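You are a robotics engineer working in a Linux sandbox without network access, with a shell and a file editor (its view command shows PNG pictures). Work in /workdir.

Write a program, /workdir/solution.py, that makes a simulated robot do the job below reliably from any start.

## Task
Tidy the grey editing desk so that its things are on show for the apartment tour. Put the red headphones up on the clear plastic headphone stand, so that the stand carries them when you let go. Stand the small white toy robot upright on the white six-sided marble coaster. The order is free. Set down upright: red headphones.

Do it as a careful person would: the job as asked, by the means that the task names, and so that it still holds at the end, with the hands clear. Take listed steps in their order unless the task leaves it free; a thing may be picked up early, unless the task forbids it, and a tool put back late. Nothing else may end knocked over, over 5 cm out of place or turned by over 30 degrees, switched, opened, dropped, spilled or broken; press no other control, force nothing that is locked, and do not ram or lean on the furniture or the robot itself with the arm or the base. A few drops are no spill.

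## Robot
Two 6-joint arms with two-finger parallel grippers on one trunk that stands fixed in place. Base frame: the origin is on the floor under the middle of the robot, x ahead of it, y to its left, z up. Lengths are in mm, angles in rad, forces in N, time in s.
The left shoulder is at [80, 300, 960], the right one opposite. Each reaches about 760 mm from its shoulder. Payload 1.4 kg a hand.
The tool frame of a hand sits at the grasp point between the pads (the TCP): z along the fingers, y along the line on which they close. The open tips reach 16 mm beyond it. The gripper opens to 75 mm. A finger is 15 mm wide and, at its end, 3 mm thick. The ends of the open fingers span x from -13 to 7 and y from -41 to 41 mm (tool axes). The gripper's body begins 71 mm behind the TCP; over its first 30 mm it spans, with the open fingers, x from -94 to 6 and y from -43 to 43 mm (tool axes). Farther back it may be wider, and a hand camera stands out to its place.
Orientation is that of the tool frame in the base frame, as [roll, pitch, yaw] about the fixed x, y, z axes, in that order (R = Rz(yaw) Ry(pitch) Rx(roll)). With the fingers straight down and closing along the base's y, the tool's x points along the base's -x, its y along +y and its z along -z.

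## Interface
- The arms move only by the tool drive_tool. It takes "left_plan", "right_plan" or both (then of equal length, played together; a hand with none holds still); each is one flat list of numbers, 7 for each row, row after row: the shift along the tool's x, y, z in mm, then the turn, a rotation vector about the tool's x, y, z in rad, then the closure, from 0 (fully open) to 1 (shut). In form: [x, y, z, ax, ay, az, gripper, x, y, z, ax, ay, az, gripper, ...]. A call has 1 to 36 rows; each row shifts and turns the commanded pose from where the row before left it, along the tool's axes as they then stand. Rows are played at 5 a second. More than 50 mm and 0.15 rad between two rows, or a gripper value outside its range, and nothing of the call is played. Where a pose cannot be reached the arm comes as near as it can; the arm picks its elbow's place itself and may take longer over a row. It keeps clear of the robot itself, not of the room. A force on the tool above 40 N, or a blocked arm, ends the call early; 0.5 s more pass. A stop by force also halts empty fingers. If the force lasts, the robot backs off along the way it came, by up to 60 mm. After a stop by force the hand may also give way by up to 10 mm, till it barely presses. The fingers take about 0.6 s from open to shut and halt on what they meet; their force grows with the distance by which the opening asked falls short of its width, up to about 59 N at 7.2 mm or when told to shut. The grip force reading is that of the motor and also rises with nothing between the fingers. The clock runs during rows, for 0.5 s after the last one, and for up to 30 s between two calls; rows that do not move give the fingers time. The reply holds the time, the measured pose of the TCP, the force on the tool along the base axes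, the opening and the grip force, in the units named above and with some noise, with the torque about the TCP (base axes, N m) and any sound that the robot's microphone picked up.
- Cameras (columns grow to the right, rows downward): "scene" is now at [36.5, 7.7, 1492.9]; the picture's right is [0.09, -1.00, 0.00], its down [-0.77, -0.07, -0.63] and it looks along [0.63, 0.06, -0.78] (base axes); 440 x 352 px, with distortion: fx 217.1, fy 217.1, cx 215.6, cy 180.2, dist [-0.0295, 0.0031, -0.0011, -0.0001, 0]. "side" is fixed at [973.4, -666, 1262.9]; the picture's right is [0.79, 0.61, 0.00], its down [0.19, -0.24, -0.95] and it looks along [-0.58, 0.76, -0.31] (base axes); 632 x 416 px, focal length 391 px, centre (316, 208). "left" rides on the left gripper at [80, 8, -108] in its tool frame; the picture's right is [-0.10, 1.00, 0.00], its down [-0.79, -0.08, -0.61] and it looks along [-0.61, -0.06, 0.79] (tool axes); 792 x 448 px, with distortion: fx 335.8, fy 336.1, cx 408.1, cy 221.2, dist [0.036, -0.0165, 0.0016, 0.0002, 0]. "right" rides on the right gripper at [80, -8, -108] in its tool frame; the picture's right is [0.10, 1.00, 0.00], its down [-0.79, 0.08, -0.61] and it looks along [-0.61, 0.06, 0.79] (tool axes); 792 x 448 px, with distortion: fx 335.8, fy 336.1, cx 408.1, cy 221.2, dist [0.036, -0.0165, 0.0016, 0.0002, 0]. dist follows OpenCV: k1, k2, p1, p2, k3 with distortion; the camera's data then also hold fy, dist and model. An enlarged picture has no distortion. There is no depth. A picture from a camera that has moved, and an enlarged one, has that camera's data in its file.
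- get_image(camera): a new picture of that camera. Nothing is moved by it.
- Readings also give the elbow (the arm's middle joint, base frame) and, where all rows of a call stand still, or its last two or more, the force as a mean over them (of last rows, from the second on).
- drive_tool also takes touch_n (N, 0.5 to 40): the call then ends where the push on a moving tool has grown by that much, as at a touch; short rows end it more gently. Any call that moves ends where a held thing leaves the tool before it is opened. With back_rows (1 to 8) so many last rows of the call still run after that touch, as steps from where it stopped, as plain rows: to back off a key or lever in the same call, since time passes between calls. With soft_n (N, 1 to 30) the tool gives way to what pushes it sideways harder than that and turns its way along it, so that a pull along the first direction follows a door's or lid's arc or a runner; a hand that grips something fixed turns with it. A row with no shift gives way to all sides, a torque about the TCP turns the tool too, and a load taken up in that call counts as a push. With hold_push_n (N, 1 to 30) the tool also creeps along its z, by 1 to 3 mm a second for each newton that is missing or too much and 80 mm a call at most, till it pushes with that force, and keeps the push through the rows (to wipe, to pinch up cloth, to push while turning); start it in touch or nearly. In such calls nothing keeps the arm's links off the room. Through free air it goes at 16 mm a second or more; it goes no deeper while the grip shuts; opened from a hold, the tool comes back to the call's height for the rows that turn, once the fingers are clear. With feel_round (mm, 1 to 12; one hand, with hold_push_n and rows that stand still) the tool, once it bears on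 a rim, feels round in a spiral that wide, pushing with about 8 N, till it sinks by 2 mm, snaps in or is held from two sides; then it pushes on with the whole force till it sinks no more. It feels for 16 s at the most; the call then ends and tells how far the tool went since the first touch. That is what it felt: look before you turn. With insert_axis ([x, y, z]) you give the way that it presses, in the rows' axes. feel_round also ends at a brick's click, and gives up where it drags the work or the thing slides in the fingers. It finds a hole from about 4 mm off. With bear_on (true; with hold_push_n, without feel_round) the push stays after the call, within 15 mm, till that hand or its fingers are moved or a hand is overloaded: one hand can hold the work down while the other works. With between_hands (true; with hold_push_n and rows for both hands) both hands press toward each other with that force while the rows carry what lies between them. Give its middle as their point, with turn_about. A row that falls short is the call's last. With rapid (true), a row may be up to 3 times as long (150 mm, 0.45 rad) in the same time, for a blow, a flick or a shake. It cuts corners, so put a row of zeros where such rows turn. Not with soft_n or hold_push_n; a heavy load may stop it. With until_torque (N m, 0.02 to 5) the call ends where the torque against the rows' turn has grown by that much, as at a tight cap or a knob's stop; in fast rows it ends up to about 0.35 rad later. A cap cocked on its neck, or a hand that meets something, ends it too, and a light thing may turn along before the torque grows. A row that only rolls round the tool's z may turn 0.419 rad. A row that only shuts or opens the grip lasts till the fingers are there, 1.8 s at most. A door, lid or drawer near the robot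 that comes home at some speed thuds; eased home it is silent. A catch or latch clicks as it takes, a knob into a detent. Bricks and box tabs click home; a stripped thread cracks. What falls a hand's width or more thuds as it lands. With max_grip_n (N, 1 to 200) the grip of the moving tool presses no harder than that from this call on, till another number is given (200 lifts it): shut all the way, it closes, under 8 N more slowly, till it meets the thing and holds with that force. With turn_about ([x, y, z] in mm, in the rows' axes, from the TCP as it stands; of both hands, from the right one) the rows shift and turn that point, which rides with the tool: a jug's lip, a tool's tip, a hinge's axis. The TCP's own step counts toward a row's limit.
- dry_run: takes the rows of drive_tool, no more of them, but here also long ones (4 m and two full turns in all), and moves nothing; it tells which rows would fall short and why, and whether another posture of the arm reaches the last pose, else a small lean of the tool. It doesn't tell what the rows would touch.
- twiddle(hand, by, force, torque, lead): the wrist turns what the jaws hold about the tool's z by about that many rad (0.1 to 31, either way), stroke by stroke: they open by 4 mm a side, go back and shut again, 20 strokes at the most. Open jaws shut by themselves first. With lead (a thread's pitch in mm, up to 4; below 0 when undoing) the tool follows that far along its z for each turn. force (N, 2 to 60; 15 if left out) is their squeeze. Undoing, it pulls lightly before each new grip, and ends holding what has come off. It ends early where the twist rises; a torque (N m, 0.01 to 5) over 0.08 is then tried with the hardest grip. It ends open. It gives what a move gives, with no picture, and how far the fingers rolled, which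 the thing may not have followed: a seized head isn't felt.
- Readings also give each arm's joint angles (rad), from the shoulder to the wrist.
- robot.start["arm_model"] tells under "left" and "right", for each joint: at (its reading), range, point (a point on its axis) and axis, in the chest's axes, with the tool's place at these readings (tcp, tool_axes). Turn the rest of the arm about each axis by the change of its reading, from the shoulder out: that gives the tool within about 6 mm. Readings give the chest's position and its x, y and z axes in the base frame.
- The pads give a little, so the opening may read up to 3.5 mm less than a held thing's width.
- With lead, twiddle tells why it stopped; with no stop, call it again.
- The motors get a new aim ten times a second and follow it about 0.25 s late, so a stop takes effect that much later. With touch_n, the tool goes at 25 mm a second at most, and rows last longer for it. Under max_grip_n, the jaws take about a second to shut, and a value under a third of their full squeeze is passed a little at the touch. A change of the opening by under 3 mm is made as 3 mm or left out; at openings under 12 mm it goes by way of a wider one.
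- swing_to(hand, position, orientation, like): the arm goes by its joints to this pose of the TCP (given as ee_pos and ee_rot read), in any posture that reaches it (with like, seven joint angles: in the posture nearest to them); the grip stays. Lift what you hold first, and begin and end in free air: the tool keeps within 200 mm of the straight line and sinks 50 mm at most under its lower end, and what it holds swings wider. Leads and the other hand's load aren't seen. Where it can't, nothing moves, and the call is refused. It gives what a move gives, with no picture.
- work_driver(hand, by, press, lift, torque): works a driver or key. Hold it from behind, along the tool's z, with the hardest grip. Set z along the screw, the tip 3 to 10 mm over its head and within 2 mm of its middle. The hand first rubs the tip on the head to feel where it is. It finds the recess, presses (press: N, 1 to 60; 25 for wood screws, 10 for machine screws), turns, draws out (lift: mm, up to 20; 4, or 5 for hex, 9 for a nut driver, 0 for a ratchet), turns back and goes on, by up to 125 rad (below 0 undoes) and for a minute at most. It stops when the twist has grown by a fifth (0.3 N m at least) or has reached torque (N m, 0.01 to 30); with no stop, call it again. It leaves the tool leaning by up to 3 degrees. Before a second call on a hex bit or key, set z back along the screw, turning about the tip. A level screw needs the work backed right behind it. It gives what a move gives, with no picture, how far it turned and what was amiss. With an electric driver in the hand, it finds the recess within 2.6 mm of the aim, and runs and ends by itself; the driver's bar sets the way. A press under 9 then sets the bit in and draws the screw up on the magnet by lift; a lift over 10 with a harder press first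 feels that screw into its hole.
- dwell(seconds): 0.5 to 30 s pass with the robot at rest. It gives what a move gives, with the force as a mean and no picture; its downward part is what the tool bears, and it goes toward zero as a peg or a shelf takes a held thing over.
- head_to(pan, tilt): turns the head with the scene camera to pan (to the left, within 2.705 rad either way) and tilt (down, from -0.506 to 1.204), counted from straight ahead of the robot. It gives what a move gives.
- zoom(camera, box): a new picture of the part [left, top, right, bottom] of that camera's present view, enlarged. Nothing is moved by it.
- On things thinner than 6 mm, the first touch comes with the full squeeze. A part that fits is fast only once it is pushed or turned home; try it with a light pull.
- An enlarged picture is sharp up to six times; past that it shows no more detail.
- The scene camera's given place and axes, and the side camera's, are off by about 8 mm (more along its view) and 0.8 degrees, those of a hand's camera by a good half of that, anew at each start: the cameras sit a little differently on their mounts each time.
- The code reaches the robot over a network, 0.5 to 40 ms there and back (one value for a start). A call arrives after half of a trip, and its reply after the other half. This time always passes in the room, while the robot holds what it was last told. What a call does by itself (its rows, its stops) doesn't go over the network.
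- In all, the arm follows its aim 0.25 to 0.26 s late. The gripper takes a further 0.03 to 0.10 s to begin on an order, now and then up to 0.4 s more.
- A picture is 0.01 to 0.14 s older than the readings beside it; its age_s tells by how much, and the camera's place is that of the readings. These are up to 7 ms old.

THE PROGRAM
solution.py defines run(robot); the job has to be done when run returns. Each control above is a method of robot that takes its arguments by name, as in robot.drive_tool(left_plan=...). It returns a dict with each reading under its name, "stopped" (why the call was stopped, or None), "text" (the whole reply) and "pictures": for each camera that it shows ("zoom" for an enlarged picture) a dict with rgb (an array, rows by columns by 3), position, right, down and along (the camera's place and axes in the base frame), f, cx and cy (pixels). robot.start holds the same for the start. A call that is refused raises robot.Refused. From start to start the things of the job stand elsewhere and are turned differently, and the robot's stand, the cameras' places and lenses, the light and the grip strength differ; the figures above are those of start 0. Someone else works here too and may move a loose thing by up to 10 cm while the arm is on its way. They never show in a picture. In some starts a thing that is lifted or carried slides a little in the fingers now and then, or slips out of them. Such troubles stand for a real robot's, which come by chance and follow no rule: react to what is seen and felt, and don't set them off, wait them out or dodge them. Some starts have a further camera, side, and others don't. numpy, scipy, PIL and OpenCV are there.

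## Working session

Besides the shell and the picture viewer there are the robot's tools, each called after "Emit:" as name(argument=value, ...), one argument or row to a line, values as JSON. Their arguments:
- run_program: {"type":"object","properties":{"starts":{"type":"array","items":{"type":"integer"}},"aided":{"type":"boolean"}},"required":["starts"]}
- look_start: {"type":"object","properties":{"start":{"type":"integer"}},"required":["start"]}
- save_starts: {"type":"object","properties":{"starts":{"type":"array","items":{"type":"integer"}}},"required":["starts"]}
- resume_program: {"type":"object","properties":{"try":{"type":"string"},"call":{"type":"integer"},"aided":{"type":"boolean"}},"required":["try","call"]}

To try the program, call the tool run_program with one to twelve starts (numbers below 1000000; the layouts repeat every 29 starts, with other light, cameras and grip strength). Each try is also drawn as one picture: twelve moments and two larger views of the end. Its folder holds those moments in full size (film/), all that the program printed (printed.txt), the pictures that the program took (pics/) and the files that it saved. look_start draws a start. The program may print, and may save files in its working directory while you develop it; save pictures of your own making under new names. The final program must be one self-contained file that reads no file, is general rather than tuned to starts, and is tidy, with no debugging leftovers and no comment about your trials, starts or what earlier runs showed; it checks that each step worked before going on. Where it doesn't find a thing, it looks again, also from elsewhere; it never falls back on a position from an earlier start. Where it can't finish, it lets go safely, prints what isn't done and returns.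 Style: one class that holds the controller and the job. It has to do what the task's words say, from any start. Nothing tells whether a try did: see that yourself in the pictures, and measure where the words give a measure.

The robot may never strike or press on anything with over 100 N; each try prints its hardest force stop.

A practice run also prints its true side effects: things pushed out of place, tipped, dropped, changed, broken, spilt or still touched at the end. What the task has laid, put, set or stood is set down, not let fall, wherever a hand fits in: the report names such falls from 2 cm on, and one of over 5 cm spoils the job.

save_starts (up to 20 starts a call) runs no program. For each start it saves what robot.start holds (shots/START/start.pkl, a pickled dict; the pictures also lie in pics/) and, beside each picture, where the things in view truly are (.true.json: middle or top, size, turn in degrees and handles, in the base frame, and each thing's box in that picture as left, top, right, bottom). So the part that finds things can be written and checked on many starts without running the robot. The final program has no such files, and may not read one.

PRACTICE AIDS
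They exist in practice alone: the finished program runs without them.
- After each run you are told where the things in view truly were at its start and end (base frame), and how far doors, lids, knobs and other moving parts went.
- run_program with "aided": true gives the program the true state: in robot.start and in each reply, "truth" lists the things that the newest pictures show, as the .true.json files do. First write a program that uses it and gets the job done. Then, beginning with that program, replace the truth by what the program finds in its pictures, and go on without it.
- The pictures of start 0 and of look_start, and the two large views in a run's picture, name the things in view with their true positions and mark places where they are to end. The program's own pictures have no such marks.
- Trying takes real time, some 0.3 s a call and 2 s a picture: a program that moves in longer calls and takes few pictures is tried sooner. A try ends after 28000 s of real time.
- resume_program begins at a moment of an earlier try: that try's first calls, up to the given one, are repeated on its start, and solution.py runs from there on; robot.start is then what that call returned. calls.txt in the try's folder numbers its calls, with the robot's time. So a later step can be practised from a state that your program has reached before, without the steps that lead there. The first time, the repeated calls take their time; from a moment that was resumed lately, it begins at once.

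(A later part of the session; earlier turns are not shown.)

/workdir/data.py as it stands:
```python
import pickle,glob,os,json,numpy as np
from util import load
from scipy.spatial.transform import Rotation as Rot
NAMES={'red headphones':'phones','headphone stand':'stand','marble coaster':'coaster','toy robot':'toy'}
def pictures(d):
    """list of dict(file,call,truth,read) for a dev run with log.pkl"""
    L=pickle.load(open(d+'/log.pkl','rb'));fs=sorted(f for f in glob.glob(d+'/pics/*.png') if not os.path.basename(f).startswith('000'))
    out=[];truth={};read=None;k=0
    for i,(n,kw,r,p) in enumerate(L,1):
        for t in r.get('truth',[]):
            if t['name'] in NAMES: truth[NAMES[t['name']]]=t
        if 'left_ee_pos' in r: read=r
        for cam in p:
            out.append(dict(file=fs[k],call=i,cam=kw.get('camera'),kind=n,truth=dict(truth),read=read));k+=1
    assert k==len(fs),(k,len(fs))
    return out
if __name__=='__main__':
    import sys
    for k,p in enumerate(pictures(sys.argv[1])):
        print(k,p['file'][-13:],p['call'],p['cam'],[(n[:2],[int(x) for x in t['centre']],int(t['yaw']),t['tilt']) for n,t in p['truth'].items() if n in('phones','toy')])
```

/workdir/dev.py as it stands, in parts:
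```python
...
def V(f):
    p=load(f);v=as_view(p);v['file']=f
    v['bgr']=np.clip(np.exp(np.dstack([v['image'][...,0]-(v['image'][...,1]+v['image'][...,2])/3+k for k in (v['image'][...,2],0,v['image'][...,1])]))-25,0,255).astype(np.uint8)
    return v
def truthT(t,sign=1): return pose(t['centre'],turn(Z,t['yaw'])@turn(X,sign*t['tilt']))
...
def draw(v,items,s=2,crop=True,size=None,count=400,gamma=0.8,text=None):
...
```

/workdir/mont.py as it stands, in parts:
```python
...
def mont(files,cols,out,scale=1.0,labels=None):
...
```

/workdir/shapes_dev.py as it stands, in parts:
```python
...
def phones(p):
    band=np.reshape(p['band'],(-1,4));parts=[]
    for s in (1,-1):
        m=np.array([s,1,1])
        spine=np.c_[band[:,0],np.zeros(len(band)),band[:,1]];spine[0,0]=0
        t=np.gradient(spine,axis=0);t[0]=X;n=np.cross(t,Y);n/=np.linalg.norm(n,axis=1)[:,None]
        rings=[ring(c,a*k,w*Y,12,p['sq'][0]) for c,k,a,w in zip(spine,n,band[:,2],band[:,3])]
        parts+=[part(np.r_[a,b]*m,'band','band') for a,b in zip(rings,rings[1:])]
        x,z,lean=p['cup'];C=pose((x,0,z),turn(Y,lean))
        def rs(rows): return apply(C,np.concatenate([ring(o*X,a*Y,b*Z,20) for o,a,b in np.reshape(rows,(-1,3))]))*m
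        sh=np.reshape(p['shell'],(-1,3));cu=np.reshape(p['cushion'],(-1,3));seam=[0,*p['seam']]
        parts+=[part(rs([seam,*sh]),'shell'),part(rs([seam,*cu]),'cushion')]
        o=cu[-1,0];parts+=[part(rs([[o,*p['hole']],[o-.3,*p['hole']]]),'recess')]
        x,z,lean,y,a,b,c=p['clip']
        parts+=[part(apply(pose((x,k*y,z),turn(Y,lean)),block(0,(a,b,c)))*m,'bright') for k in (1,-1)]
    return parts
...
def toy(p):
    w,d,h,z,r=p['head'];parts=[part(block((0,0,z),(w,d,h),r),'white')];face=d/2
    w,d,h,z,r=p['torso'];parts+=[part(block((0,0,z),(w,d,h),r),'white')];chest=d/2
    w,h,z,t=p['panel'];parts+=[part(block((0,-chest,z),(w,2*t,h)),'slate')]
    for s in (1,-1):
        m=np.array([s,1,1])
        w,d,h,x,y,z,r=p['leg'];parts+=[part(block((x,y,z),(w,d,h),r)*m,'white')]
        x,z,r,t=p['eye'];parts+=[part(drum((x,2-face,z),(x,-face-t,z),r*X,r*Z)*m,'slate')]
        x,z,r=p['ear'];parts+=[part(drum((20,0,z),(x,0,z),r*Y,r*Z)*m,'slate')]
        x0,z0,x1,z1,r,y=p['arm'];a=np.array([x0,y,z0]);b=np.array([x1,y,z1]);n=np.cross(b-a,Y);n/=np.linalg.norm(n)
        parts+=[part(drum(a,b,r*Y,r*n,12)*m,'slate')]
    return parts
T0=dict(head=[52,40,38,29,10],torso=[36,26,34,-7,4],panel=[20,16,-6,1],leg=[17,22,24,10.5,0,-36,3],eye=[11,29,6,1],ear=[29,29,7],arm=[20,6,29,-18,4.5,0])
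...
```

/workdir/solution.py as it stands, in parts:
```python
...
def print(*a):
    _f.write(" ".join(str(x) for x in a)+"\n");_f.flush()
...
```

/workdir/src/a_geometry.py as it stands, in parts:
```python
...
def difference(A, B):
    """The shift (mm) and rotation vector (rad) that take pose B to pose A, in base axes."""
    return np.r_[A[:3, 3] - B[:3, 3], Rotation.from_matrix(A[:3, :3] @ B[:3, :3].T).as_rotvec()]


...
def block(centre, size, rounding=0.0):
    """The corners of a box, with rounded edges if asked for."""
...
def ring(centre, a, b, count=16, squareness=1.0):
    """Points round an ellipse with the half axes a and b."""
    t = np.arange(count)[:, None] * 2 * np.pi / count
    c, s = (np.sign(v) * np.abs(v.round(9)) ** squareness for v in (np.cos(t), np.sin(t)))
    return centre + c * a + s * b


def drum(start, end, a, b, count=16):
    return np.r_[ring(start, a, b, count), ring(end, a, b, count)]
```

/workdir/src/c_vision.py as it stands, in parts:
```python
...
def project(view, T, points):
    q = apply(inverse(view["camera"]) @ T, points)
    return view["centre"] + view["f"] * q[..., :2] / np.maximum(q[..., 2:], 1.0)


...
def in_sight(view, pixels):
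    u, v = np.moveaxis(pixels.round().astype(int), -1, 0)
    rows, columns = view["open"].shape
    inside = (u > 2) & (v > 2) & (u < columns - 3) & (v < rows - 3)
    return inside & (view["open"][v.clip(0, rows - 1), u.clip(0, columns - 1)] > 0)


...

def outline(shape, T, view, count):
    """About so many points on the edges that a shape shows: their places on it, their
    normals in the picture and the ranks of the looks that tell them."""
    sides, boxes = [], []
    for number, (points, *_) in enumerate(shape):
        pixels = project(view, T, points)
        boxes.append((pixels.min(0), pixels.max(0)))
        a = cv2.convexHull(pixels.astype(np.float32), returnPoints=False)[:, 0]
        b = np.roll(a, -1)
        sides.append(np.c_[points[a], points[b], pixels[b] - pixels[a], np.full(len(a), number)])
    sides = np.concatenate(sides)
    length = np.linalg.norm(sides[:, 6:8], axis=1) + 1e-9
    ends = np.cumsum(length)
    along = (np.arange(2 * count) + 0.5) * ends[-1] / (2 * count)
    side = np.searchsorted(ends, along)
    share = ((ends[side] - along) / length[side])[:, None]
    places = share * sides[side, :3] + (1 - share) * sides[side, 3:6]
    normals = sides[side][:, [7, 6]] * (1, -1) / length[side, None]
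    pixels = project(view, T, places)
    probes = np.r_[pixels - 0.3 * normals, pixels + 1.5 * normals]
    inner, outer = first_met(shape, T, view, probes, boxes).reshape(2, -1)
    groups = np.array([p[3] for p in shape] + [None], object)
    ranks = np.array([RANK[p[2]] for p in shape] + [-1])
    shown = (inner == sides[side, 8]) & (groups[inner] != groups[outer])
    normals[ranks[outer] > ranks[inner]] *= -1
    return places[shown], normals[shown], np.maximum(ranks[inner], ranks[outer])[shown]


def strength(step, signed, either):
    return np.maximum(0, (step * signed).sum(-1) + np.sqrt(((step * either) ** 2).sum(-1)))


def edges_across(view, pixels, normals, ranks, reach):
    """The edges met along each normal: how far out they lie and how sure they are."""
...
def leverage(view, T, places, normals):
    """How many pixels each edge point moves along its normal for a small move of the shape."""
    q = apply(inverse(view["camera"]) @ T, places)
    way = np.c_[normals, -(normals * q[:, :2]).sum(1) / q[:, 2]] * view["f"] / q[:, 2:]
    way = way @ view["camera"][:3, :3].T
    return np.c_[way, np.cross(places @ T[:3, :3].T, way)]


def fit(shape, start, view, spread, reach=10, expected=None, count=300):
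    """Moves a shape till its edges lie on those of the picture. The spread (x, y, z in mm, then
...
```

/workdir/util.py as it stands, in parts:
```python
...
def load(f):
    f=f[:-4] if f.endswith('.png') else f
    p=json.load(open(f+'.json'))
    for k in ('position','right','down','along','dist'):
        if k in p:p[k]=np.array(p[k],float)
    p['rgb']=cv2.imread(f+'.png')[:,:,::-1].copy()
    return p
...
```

View /workdir/v/a.png

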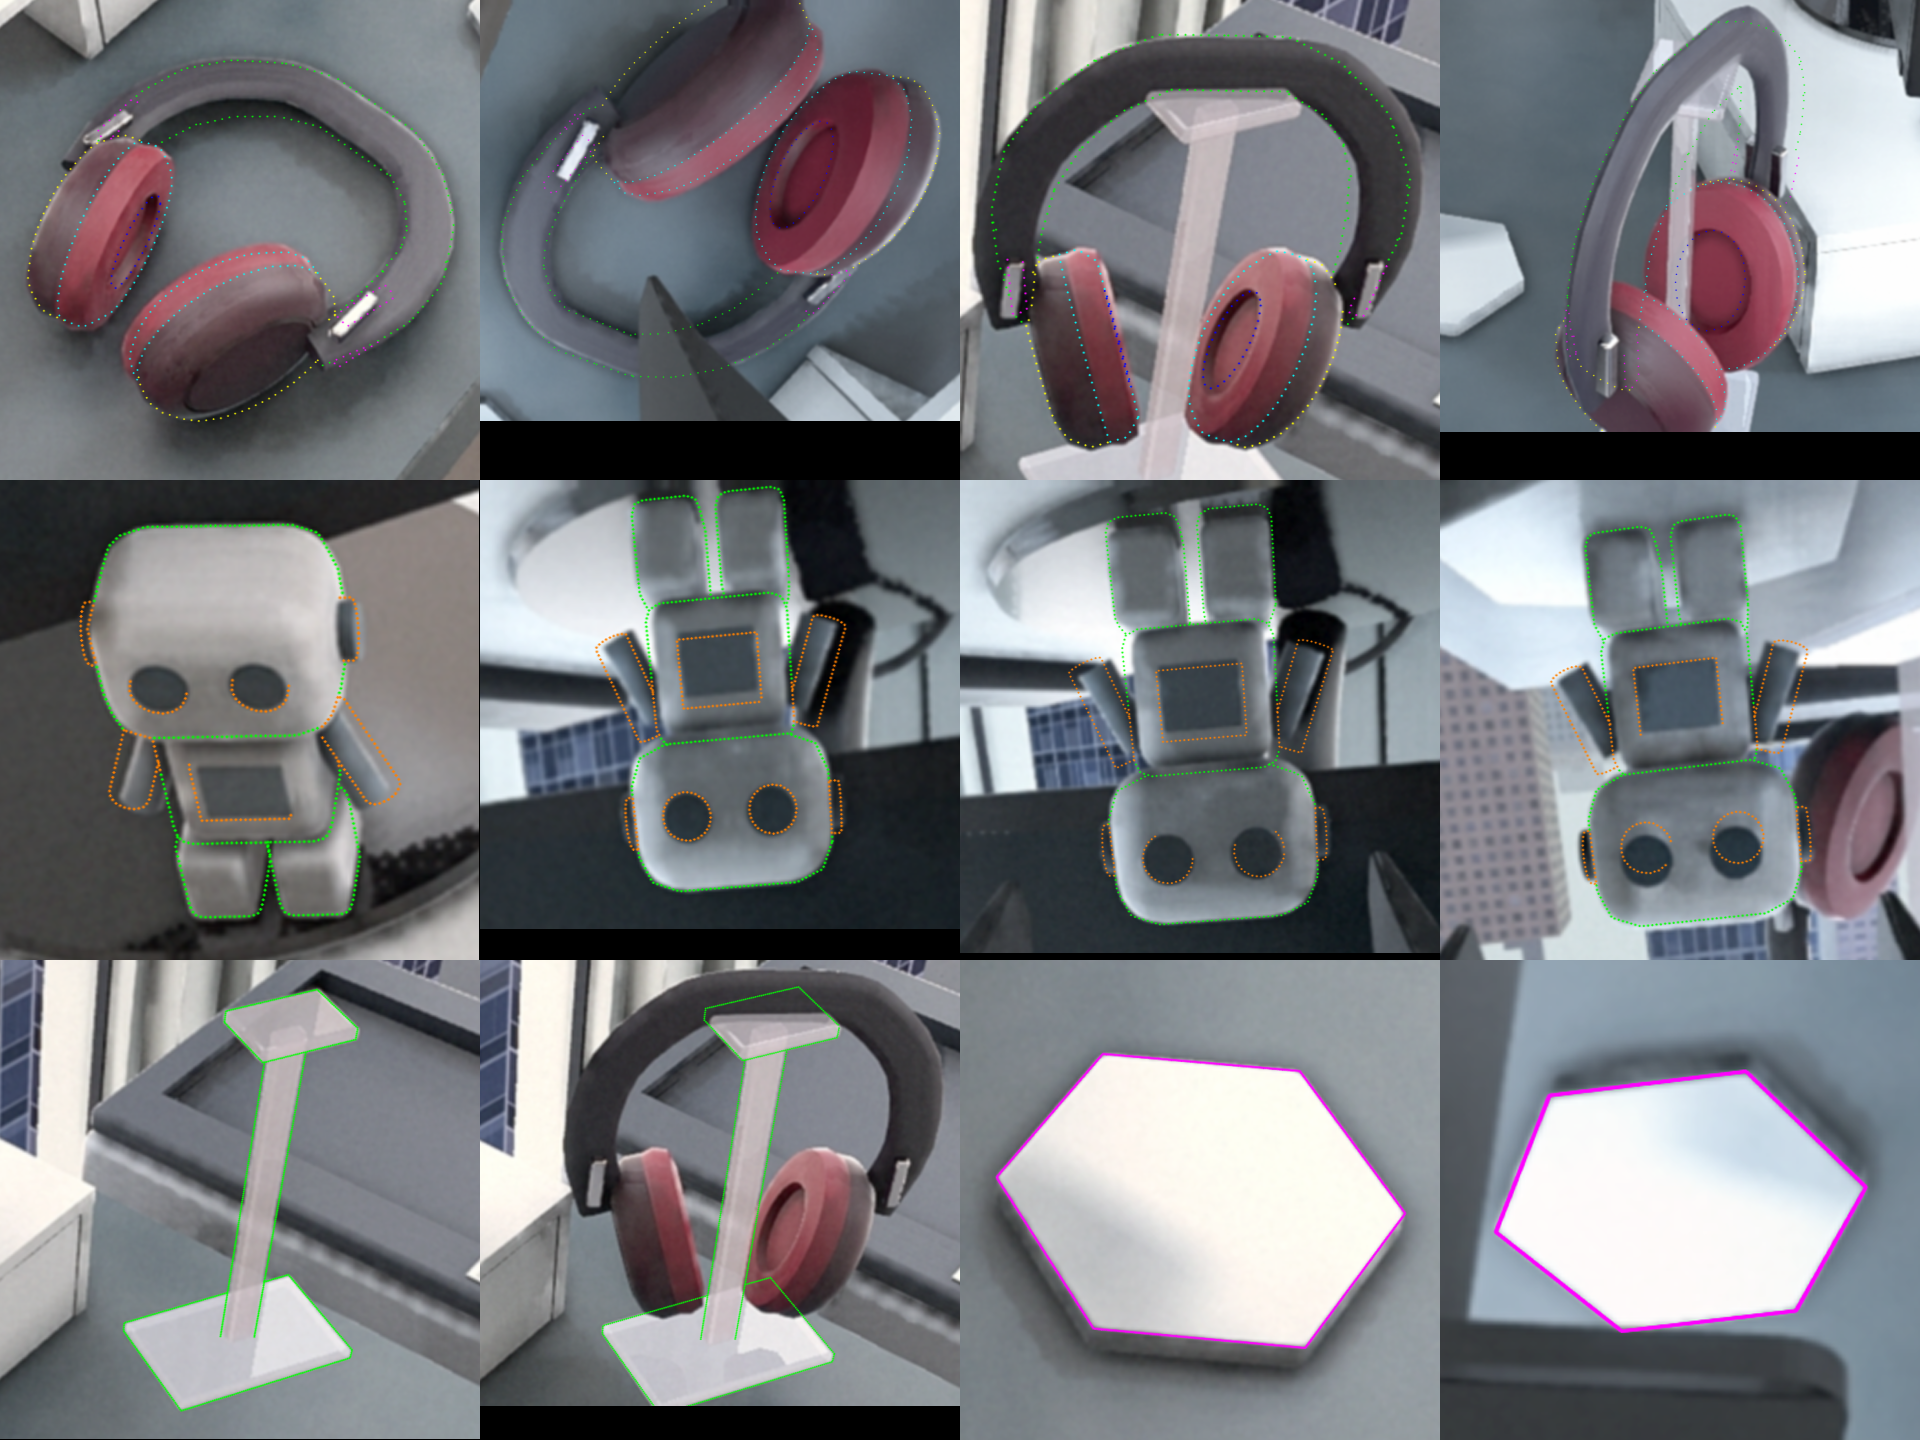

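```bash
cd /workdir; cat > bundle.py <<'E'
from dev import *
import shapes_dev as S,sys,inspect
src=open('src/c_vision.py').read();src=src[src.index('def outline'):src.index('def strength')]
src=src.replace('def outline','def outline2').replace('np.full(len(a), number)]','np.full(len(a), number),a+off,b+off]);off+=len(points);([').replace('sides, boxes = [], []','sides, boxes,off = [], [],0').replace('([)','').replace('np.maximum(ranks[inner], ranks[outer])[shown]','np.maximum(ranks[inner], ranks[outer])[shown],sides[side[shown],9:11].astype(int),share[shown]')
exec(src)
def flat(p):return np.concatenate([np.ravel(p[k]) for k in p]).astype(float)
def unflat(x,p):
    o={};i=0
    for k in p:
        n=np.size(p[k]);o[k]=x[i:i+n].reshape(np.shape(p[k]));i+=n
    return o
def verts(sh):return np.concatenate([q[0] for q in sh])
def bundle(make,p,obs,widths,sig=None,size=None):
    x=flat(p);x0=x.copy();sg=np.full(len(x),6.) if sig is None else flat({k:np.broadcast_to(sig.get(k,6.),np.shape(p[k])) for k in p})
    for wd in widths:
        sh=make(unflat(x,p));V0=verts(sh)
        dV=np.array([(verts(make(unflat(x+1e-2*e,p)))-V0)/1e-2 for e in np.eye(len(x))])
        H=np.diag(1/sg**2)*4;g=H@(x0-x);scs=[]
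        if size is not None:
            for ax in range(3):
                for i,t in((V0[:,ax].argmax(),size[ax]/2),(V0[:,ax].argmin(),-size[ax]/2)):
                    if t:j=dV[:,i,ax];H+=np.outer(j,j)*20;g+=j*(t-V0[i,ax])*20
        for o in obs:
            v=o['v'];o['T'],o['sc']=fit(sh,o['T'],v,o['spread'],o.get('reach',6),o['T0']);o['reach']=5;T=o['T'];scs.append(o['sc'])
            pl,n,r,ab,s=outline2(sh,T,v,400);px=project(v,T,pl);k=in_sight(v,px)
            if k.sum()<30 or o['sc']<0.25:continue
            pl,n,r,ab,s,px=[a[k] for a in(pl,n,r,ab,s,px)]
            mmpx=np.linalg.norm(T[:3,3]-v['camera'][:3,3])/v['f'];w_=max(2.,wd/mmpx)
            out,sure=edges_across(v,px,n,r,int(1.5*w_+1));b=0.6*w_
            m=sure*np.exp(-.5*(out/b)**2);tot=m.sum(1)+1e-9;res=(m*out).sum(1)/tot;w=tot/(tot+.3)/b**2*.25
            L=leverage(v,T,pl,n);way=L[:,:3]@T[:3,:3]
            J=np.einsum('pnk,nk->np',dV[:,ab[:,0]]*s+dV[:,ab[:,1]]*(1-s),way)
            K=np.diag(1/np.r_[o['spread'][:3],np.radians(o['spread'][3:])]**2)
            A=(L.T*w)@L+K;B=(L.T*w)@J;ga=L.T@(w*res)+K@difference(o['T0'],T);Ai=np.linalg.inv(A)
            H+=(J.T*w)@J-B.T@Ai@B;g+=J.T@(w*res)-B.T@Ai@ga
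        d=np.linalg.solve(H,g);x+=1.4*d
        print(wd,'score %.3f min %.2f step %.2f'%(np.mean(scs),np.min(scs),np.abs(d).max()),np.ptp(V0,axis=0),(V0.max(0)+V0.min(0))/2,flush=True)
    return unflat(x,p)
def gather(name,runs,ks,reach=22):
    obs=[]
    for d in runs:
        ps=pictures(d)
        for k in ks:
            if k>=len(ps):continue
            q=ps[k];t=q['truth'][name];v=V(q['file']);hand=q['cam'] in('left','right')
            r=max(3 if hand else 1.2,t['tilt'] if t['tilt']<90 else 0)
            T=truthT(t);obs.append(dict(v=v,T=T,T0=T,spread=(8,8,8,r,r,3 if hand else 1.5),reach=reach,q=q))
    return obs
def show(p):print({k:np.round(v,1).tolist() for k,v in p.items()})
GOOD=['runs/007_start%d'%n for n in(3,5,8,19,22,25,31,47,116)]
E
cat > t1.py <<'E'
from bundle import *
obs=gather('phones',GOOD,(1,5,6,19,20))+gather('phones',GOOD[:4],(11,16,7))
p=bundle(S.phones,S.P0,obs,[6,6,5,5,4,4,3,3,3,2,2,2,1.5,1.5,1.5,1.5],sig=dict(sq=0.1),size=(198,89,218))
show(p);pickle.dump(p,open('phones.pkl','wb'));sh=S.phones(p)
print([round(o['sc'],2) for o in obs])
mont([draw(o['v'],[(sh,o['T'])],3,size=480) for o in obs[:5]+obs[12:15]+obs[45:48]+obs[-3:-2]],4,'v/a.png')
E
time python3 t1.py
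```

```text
6 score 0.383 min 0.16 step 3.86 [198.   88.  216.3] [0.  0.  0.8]
6 score 0.458 min 0.13 step 2.10 [198.5  88.8 219.2] [0. 0. 0.]
5 score 0.485 min 0.14 step 3.21 [200.7  88.5 218.9] [0.  0.  0.6]
5 score 0.520 min 0.14 step 3.67 [209.1  88.4 220. ] [0.  0.  0.9]
4 score 0.539 min 0.12 step 3.67 [203.7  88.5 218.7] [0.  0.  0.5]
4 score 0.585 min 0.15 step 2.63 [208.   88.2 219.9] [0.  0.  0.9]
3 score 0.580 min 0.15 step 1.94 [204.1  88.2 218.4] [0.  0.  0.2]
3 score 0.600 min 0.18 step 1.82 [206.6  87.8 220.6] [0.  0.  1.2]
3 score 0.596 min 0.15 step 2.15 [207.5  87.7 218.7] [0.  0.  0.3]
2 score 0.608 min 0.19 step 1.76 [207.6  87.9 219.6] [0.  0.  0.9]
2 score 0.606 min 0.17 step 2.81 [200.8  86.7 217.8] [ 0.   0.  -0.1]
2 score 0.616 min 0.17 step 2.36 [208.2  87.5 221.9] [0.  0.  1.6]
1.5 score 0.606 min 0.19 step 2.50 [200.6  86.5 217.5] [ 0.   0.  -0.3]
1.5 score 0.615 min 0.18 step 2.26 [206.7  87.3 222. ] [0.  0.  1.6]
1.5 score 0.609 min 0.18 step 2.56 [201.4  86.3 218. ] [ 0.   0.  -0.3]
1.5 score 0.613 min 0.19 step 1.81 [204.9  87.1 221.6] [0.  0.  1.6]
{'band': [[0.0, 97.4, 11.4, 11.4], [29.5, 96.4, 12.2, 9.3], [47.1, 91.4, 14.9, 4.1], [73.2, 67.3, 14.6, 4.2], [86.1, 42.2, 15.0, 3.9], [87.8, 14.3, 11.6, 7.4], [90.0, -3.5, 10.6, 9.9], [81.8, -27.2, 0.8, 11.2]], 'sq': [0.7], 'cup': [42.5, -57.8, 17.9], 'seam': [43.2, 50.9], 'shell': [[11.7, 41.7, 50.6], [19.5, 34.1, 43.2], [22.8, 29.7, 34.3]], 'cushion': [[-7.1, 40.5, 53.0], [-15.7, 40.5, 48.9]], 'hole': [24.0, 28.8], 'clip': [85.4, -14.1, -0.3, 10.7, 7.2, 1.2, 30.6]}
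[0.72, 0.65, 0.52, 0.68, 0.57, 0.72, 0.59, 0.46, 0.71, 0.67, 0.73, 0.65, 0.56, 0.71, 0.6, 0.73, 0.64, 0.54, 0.72, 0.63, 0.71, 0.65, 0.54, 0.67, 0.61, 0.72, 0.64, 0.51, 0.7, 0.55, 0.72, 0.64, 0.55, 0.71, 0.47, 0.71, 0.62, 0.5, 0.7, 0.68, 0.73, 0.63, 0.5, 0.66, 0.62, 0.65, 0.62, 0.4, 0.65, 0.64, 0.19, 0.6, 0.61, 0.42, 0.63, 0.65, 0.38]
real	0m34.743s
user	1m1.695s
sys	0m0.413s
```

View /workdir/v/a.png

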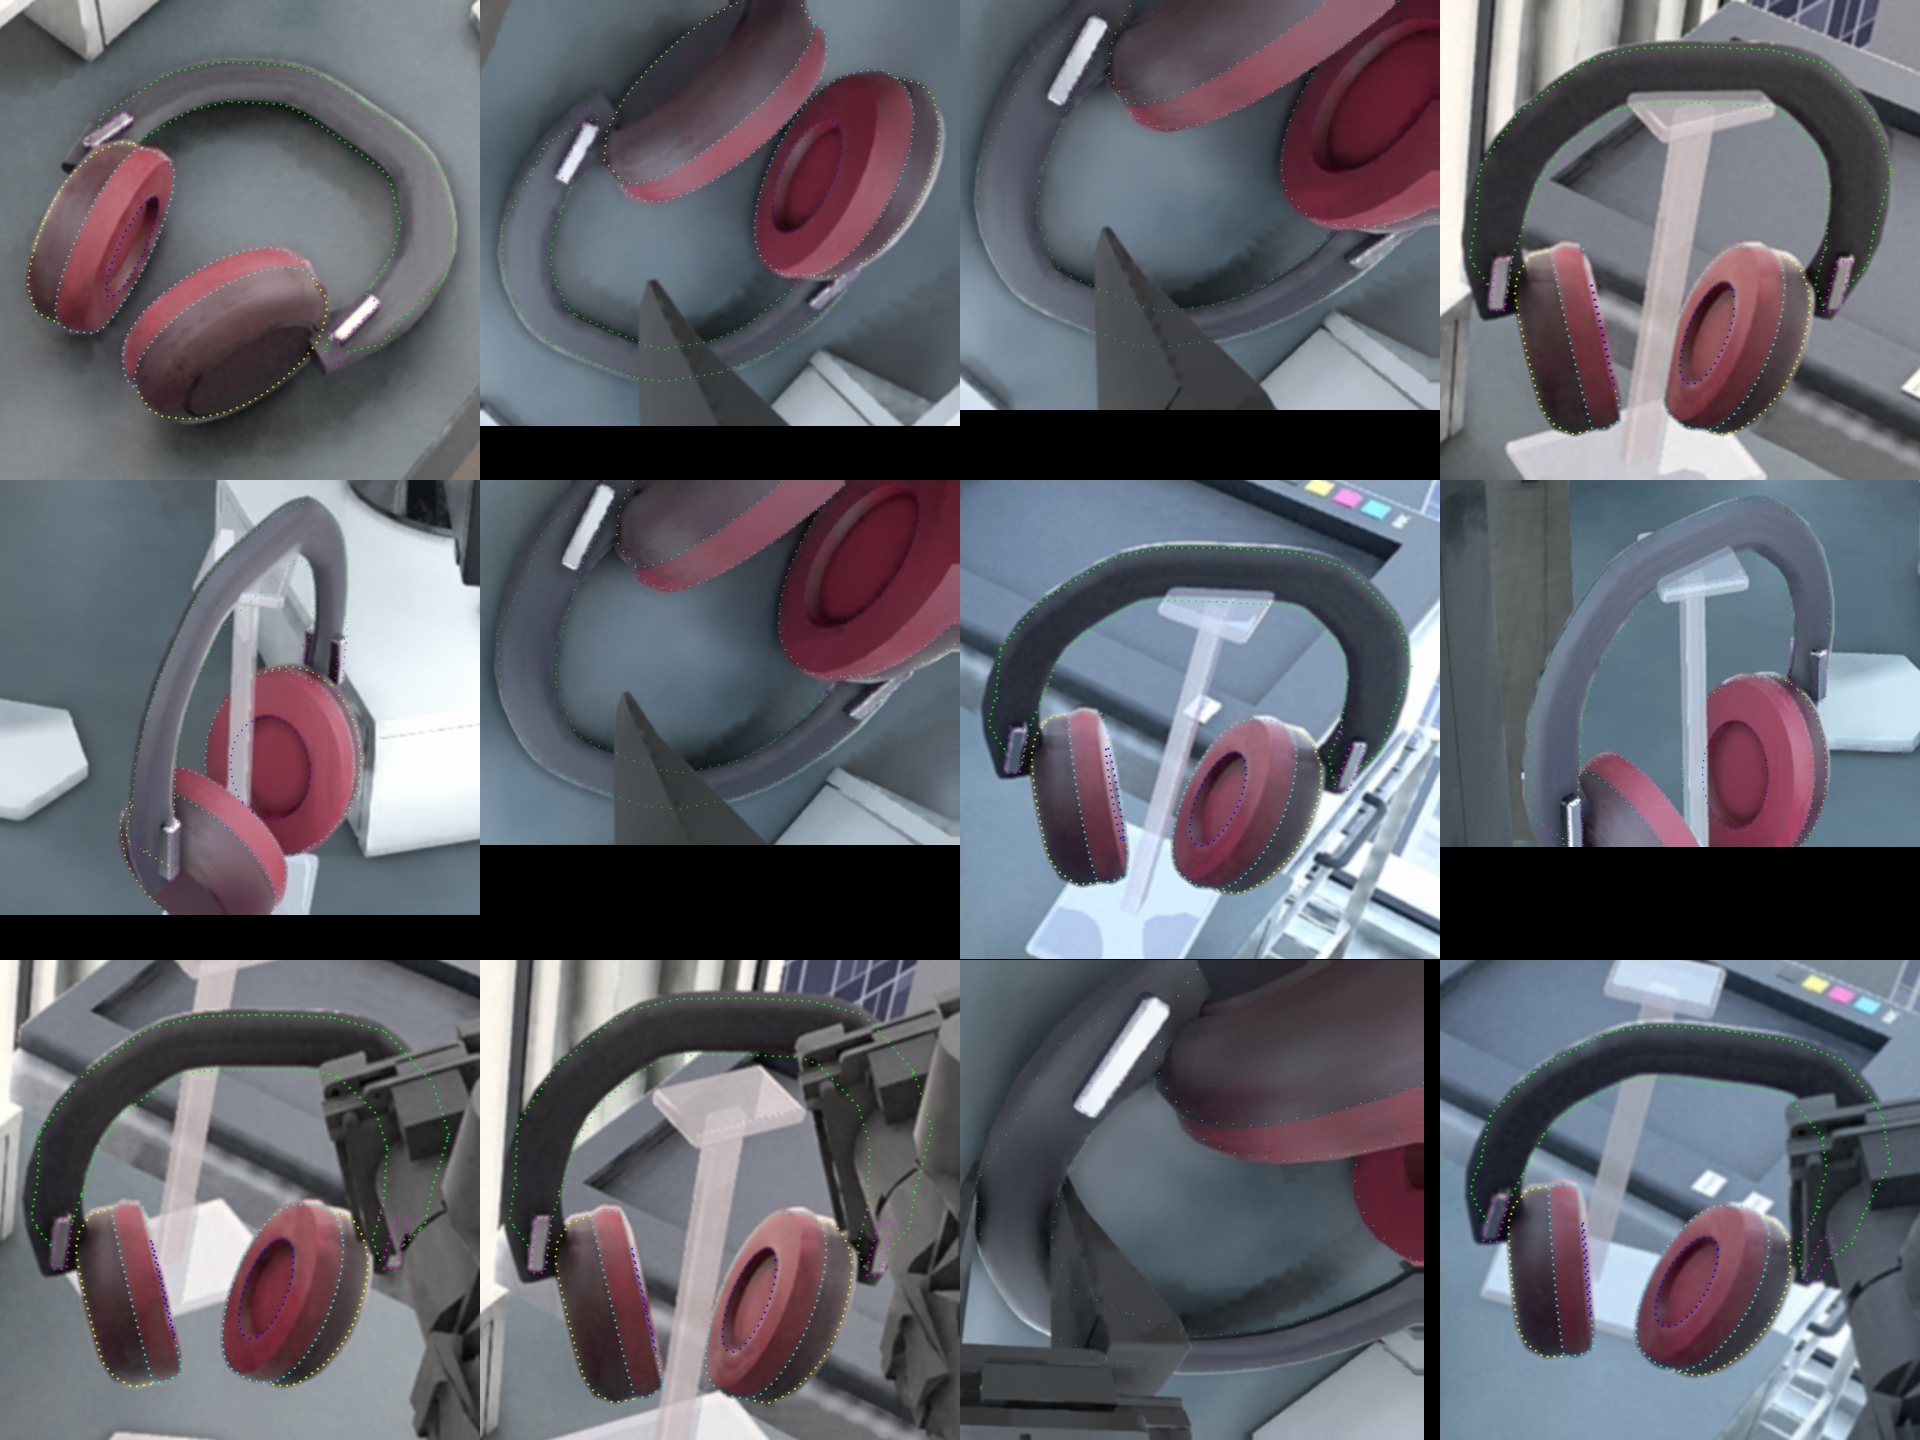

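```bash
cd /workdir; python3 - <<'E'
s=open('shapes_dev.py').read()
s=s.replace("band=np.reshape(p['band'],(-1,4));parts=[]","band=np.reshape(p['band'],(-1,3));band=np.c_[band,np.full(len(band),p['wide'][0])];parts=[]")
s=s.replace("ring(c,a*k,w*Y,12,p['sq'][0])","ring(c,a*k,w*Y,12,p['sq'][0]/10)")
s=s[:s.index('P0=')]+"P0=dict(band=[[0,99,10],[28,98.5,10],[46,92,11],[62,79,12],[76,61,13],[85,40,13],[87,18,11.5],[88,-3,9],[86,-29,4]],wide=[11],sq=[8],cup=[42.5,-57.8,17.9],seam=[43.2,50.9],shell=[[11.7,41.7,50.6],[19.5,34.1,43.2],[22.8,29.7,34.3]],cushion=[[-9,44,52],[-15.7,37,46]],hole=[22,28],clip=[86,-10,3,11.5,7.2,2,29])\n"+s[s.index('def toy'):]
s=s.replace("drum((x,2-face,z),(x,-face-t,z),r*X,r*Z)","drum((x,.3-face-t,z),(x,-face-t,z),r*X,r*Z)").replace("block((0,-chest,z),(w,2*t,h))","block((0,-chest-t,z),(w,.3,h))")
open('shapes_dev.py','w').write(s)
s=open('bundle.py').read()
s=s.replace("x+=1.4*d","x+=d").replace("""                for i,t in((V0[:,ax].argmax(),size[ax]/2),(V0[:,ax].argmin(),-size[ax]/2)):
                    if t:j=dV[:,i,ax];H+=np.outer(j,j)*20;g+=j*(t-V0[i,ax])*20""","""                for sg_ in(1,-1):
                    e=V0[:,ax]*sg_;I=np.flatnonzero(e>=min(e.max(),size[ax]/2)-1e-6)
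                    for i in I:j=dV[:,i,ax]*sg_;H+=np.outer(j,j)*100/len(I);g+=j*(size[ax]/2-e[i])*100/len(I)""")
open('bundle.py','w').write(s)
E
cat > t1.py <<'E'
from bundle import *
obs=gather('phones',GOOD,(1,5,6,19,20))+gather('phones',GOOD[:5],(11,16,7,12,17))
p=bundle(S.phones,S.P0,obs,[4,4,4,3,3,3,3,2,2,2,2,2]+[1.5]*12,sig=dict(sq=2),size=(198,89,218))
show(p);pickle.dump(p,open('phones.pkl','wb'));sh=S.phones(p)
print([round(o['sc'],2) for o in obs])
for k in range(5):print(np.mean([dT(o['T'],o['T0']) for o in obs[k:45:5]],0),np.std([dT(o['T'],o['T0']) for o in obs[k:45:5]],0))
mont([draw(o['v'],[(sh,o['T'])],3,size=480) for o in obs[:5]+obs[12:15]+obs[46:50]],4,'v/a.png')
E
time python3 t1.py | tail -12
```

```text
1.5 score 0.606 min 0.17 step 0.37 [198.6  88.8 218.6] [0.  0.  0.1]
1.5 score 0.605 min 0.16 step 0.43 [198.6  88.8 218.6] [0.  0.  0.1]
1.5 score 0.606 min 0.16 step 0.51 [198.6  88.8 218.6] [0.  0.  0.1]
1.5 score 0.605 min 0.17 step 0.37 [198.6  88.8 218.6] [0.  0.  0.1]
1.5 score 0.606 min 0.17 step 0.33 [198.6  88.8 218.6] [0.  0.  0.1]
{'band': [[0.0, 95.5, 14.0], [29.0, 94.9, 14.4], [44.0, 91.2, 14.7], [61.1, 78.0, 14.5], [76.3, 60.9, 14.6], [85.2, 42.1, 14.5], [87.5, 18.3, 11.8], [87.3, -2.9, 11.8], [85.2, -30.8, 0.6]], 'wide': [6.8], 'sq': [9.4], 'cup': [42.7, -58.8, 18.1], 'seam': [41.9, 51.0], 'shell': [[13.1, 40.8, 48.7], [19.3, 33.9, 43.4], [22.5, 30.1, 34.3]], 'cushion': [[-7.3, 44.4, 52.2], [-15.9, 39.7, 48.6]], 'hole': [23.7, 28.7], 'clip': [85.6, -15.3, -0.7, 10.6, 7.1, 1.2, 30.4]}
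[0.72, 0.63, 0.53, 0.68, 0.61, 0.7, 0.58, 0.44, 0.71, 0.66, 0.72, 0.65, 0.56, 0.71, 0.59, 0.72, 0.63, 0.52, 0.7, 0.61, 0.69, 0.63, 0.55, 0.65, 0.63, 0.71, 0.63, 0.5, 0.68, 0.59, 0.71, 0.63, 0.53, 0.71, 0.47, 0.7, 0.6, 0.49, 0.7, 0.7, 0.72, 0.62, 0.5, 0.67, 0.65, 0.65, 0.64, 0.25, 0.62, 0.6, 0.65, 0.61, 0.17, 0.65, 0.63, 0.62, 0.61, 0.45, 0.6, 0.62, 0.64, 0.62, 0.45, 0.67, 0.59, 0.57, 0.56, 0.41, 0.56, 0.62]
[-2.6 -4.5 15.  -0.2  0.1 -0.5] [8.1 8.  7.4 0.5 0.3 0.5]
[-0.4 -3.3  7.1 -0.8  0.1  0.5] [6.4 6.2 5.2 1.5 1.9 2.9]
[ 2.1 -4.8  4.5 -0.9 -0.1  0.3] [7.5 4.8 5.2 1.5 2.2 3. ]
[-10.    1.6  15.4   0.5  -0.6  -0.6] [8.7 8.9 9.4 1.2 0.9 0.6]
[ 3.1 -7.3  8.5  0.1 -1.2  0.1] [5.4 5.1 5.1 0.8 1.  0.4]
real	1m8.097s
user	2m5.107s
sys	0m0.286s
```

View /workdir/v/a.png

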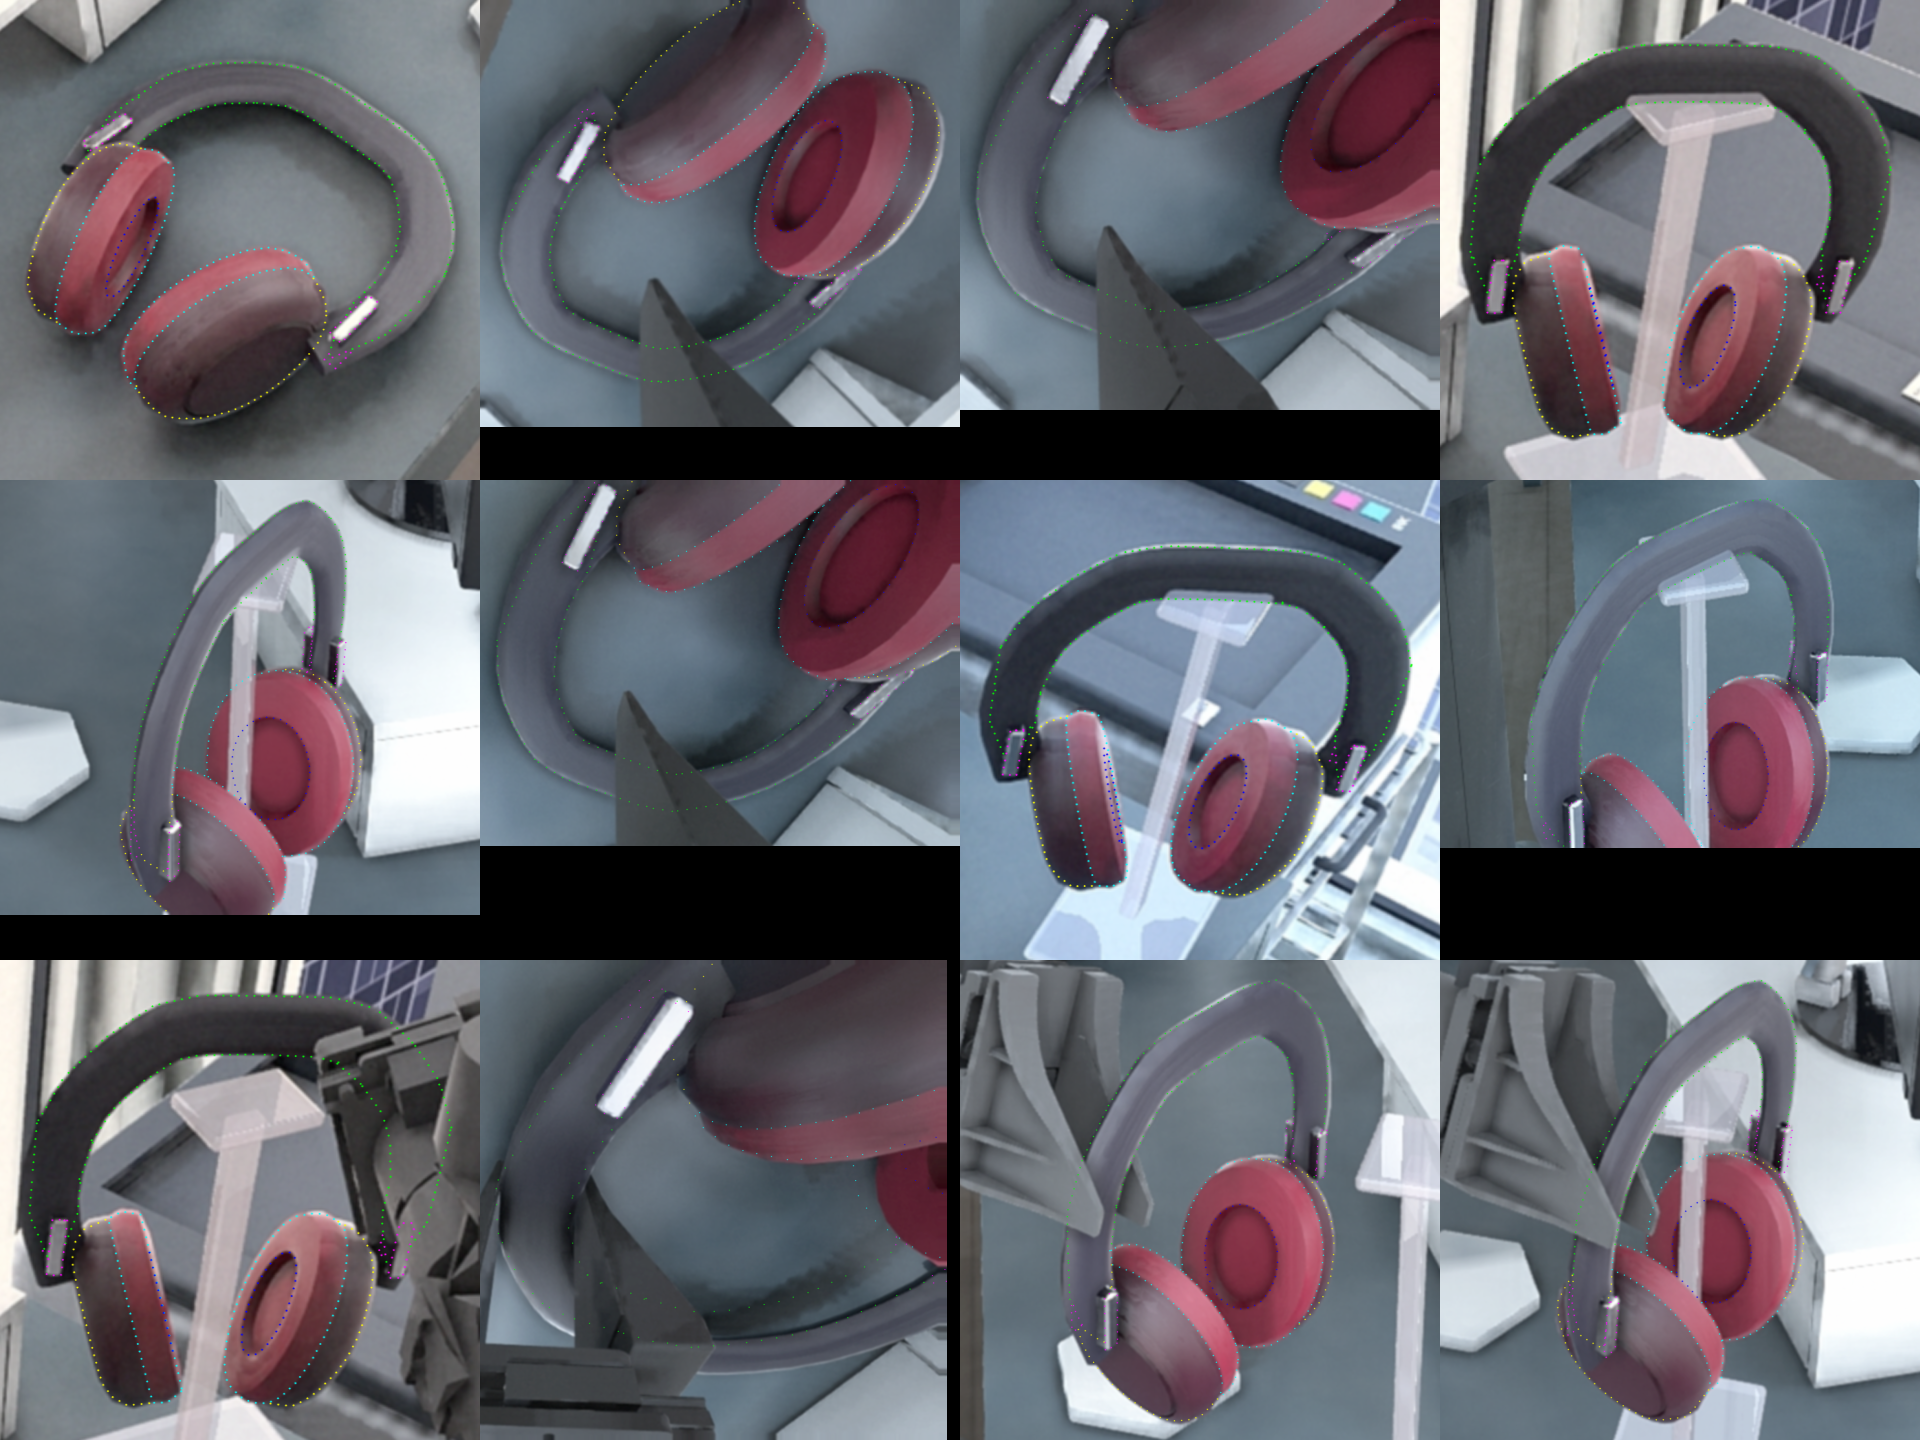

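```bash
cd /workdir; cat > t1.py <<'E'
from bundle import *
obs=gather('phones',GOOD,(1,5,6,19,20))+gather('phones',GOOD[:5],(11,16,7,12,17))
p=pickle.load(open('phones.pkl','rb'))
p['band']=np.array([[0,98,14],[29,98,14],[45,94,14.5],[63,80,14.5],[79,62,14.5],[88,42,14.5],[92,18,13],[91,-5,11],[89,-32,5]]);p['wide']=[8]
p=bundle(S.phones,p,obs,[3,3,3,3,2,2,2,2,2]+[1.5]*22,sig=dict(sq=2))
show(p);pickle.dump(p,open('phones.pkl','wb'));sh=S.phones(p)
print([round(o['sc'],2) for o in obs])
for k in range(5):print(np.mean([dT(o['T'],o['T0']) for o in obs[k:45:5]],0),np.std([dT(o['T'],o['T0']) for o in obs[k:45:5]],0))
mont([draw(o['v'],[(sh,o['T'])],3,size=480) for o in obs[:5]+obs[47:50]],4,'v/a.png')
E
time python3 t1.py | tail -9
```

```text
1.5 score 0.642 min 0.17 step 0.16 [213.3  87.8 225.1] [0.  0.  2.9]
1.5 score 0.643 min 0.17 step 0.11 [213.3  87.7 225.1] [0.  0.  2.9]
{'band': [[0.0, 100.6, 14.9], [29.9, 99.7, 15.0], [45.2, 95.6, 15.0], [63.4, 81.4, 14.9], [79.2, 62.9, 14.9], [88.2, 41.1, 14.7], [91.7, 15.3, 15.0], [92.7, -3.7, 12.6], [89.8, -31.9, 6.3]], 'wide': [6.3], 'sq': [9.6], 'cup': [43.4, -57.0, 17.9], 'seam': [42.6, 51.9], 'shell': [[12.0, 42.0, 51.4], [19.7, 34.5, 43.6], [22.8, 30.4, 34.7]], 'cushion': [[-7.1, 43.9, 53.5], [-16.1, 40.3, 49.6]], 'hole': [24.0, 29.3], 'clip': [87.1, -12.6, -0.6, 10.9, 7.3, 1.0, 31.1]}
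[0.76, 0.68, 0.56, 0.74, 0.64, 0.75, 0.62, 0.51, 0.76, 0.71, 0.77, 0.69, 0.58, 0.76, 0.61, 0.77, 0.68, 0.57, 0.76, 0.63, 0.75, 0.68, 0.57, 0.72, 0.68, 0.76, 0.67, 0.55, 0.75, 0.63, 0.77, 0.67, 0.59, 0.75, 0.56, 0.75, 0.63, 0.53, 0.76, 0.73, 0.77, 0.66, 0.53, 0.72, 0.68, 0.69, 0.66, 0.3, 0.65, 0.63, 0.68, 0.66, 0.17, 0.68, 0.35, 0.65, 0.65, 0.48, 0.65, 0.66, 0.68, 0.66, 0.44, 0.69, 0.63, 0.62, 0.6, 0.45, 0.59, 0.65]
[ 2.5 -2.1  3.6 -0.1  0.1 -0.5] [8.3 7.9 7.3 0.6 0.3 0.5]
[-0.3 -0.1  2.9 -0.7  0.2  0.3] [6.6 6.3 5.3 1.4 1.9 2.9]
[ 1.2 -1.4  1.9 -0.8  0.2  0.3] [7.7 4.8 5.3 1.4 2.2 3. ]
[ 0.6 -2.2  3.5  0.3 -1.  -0.4] [8.3 9.  9.7 1.2 0.8 0.6]
[-0.5 -1.2  0.9  0.1 -1.2  0.3] [5.1 3.9 3.  0.8 1.  0.4]
real	1m26.915s
user	2m39.692s
sys	0m0.366s
```

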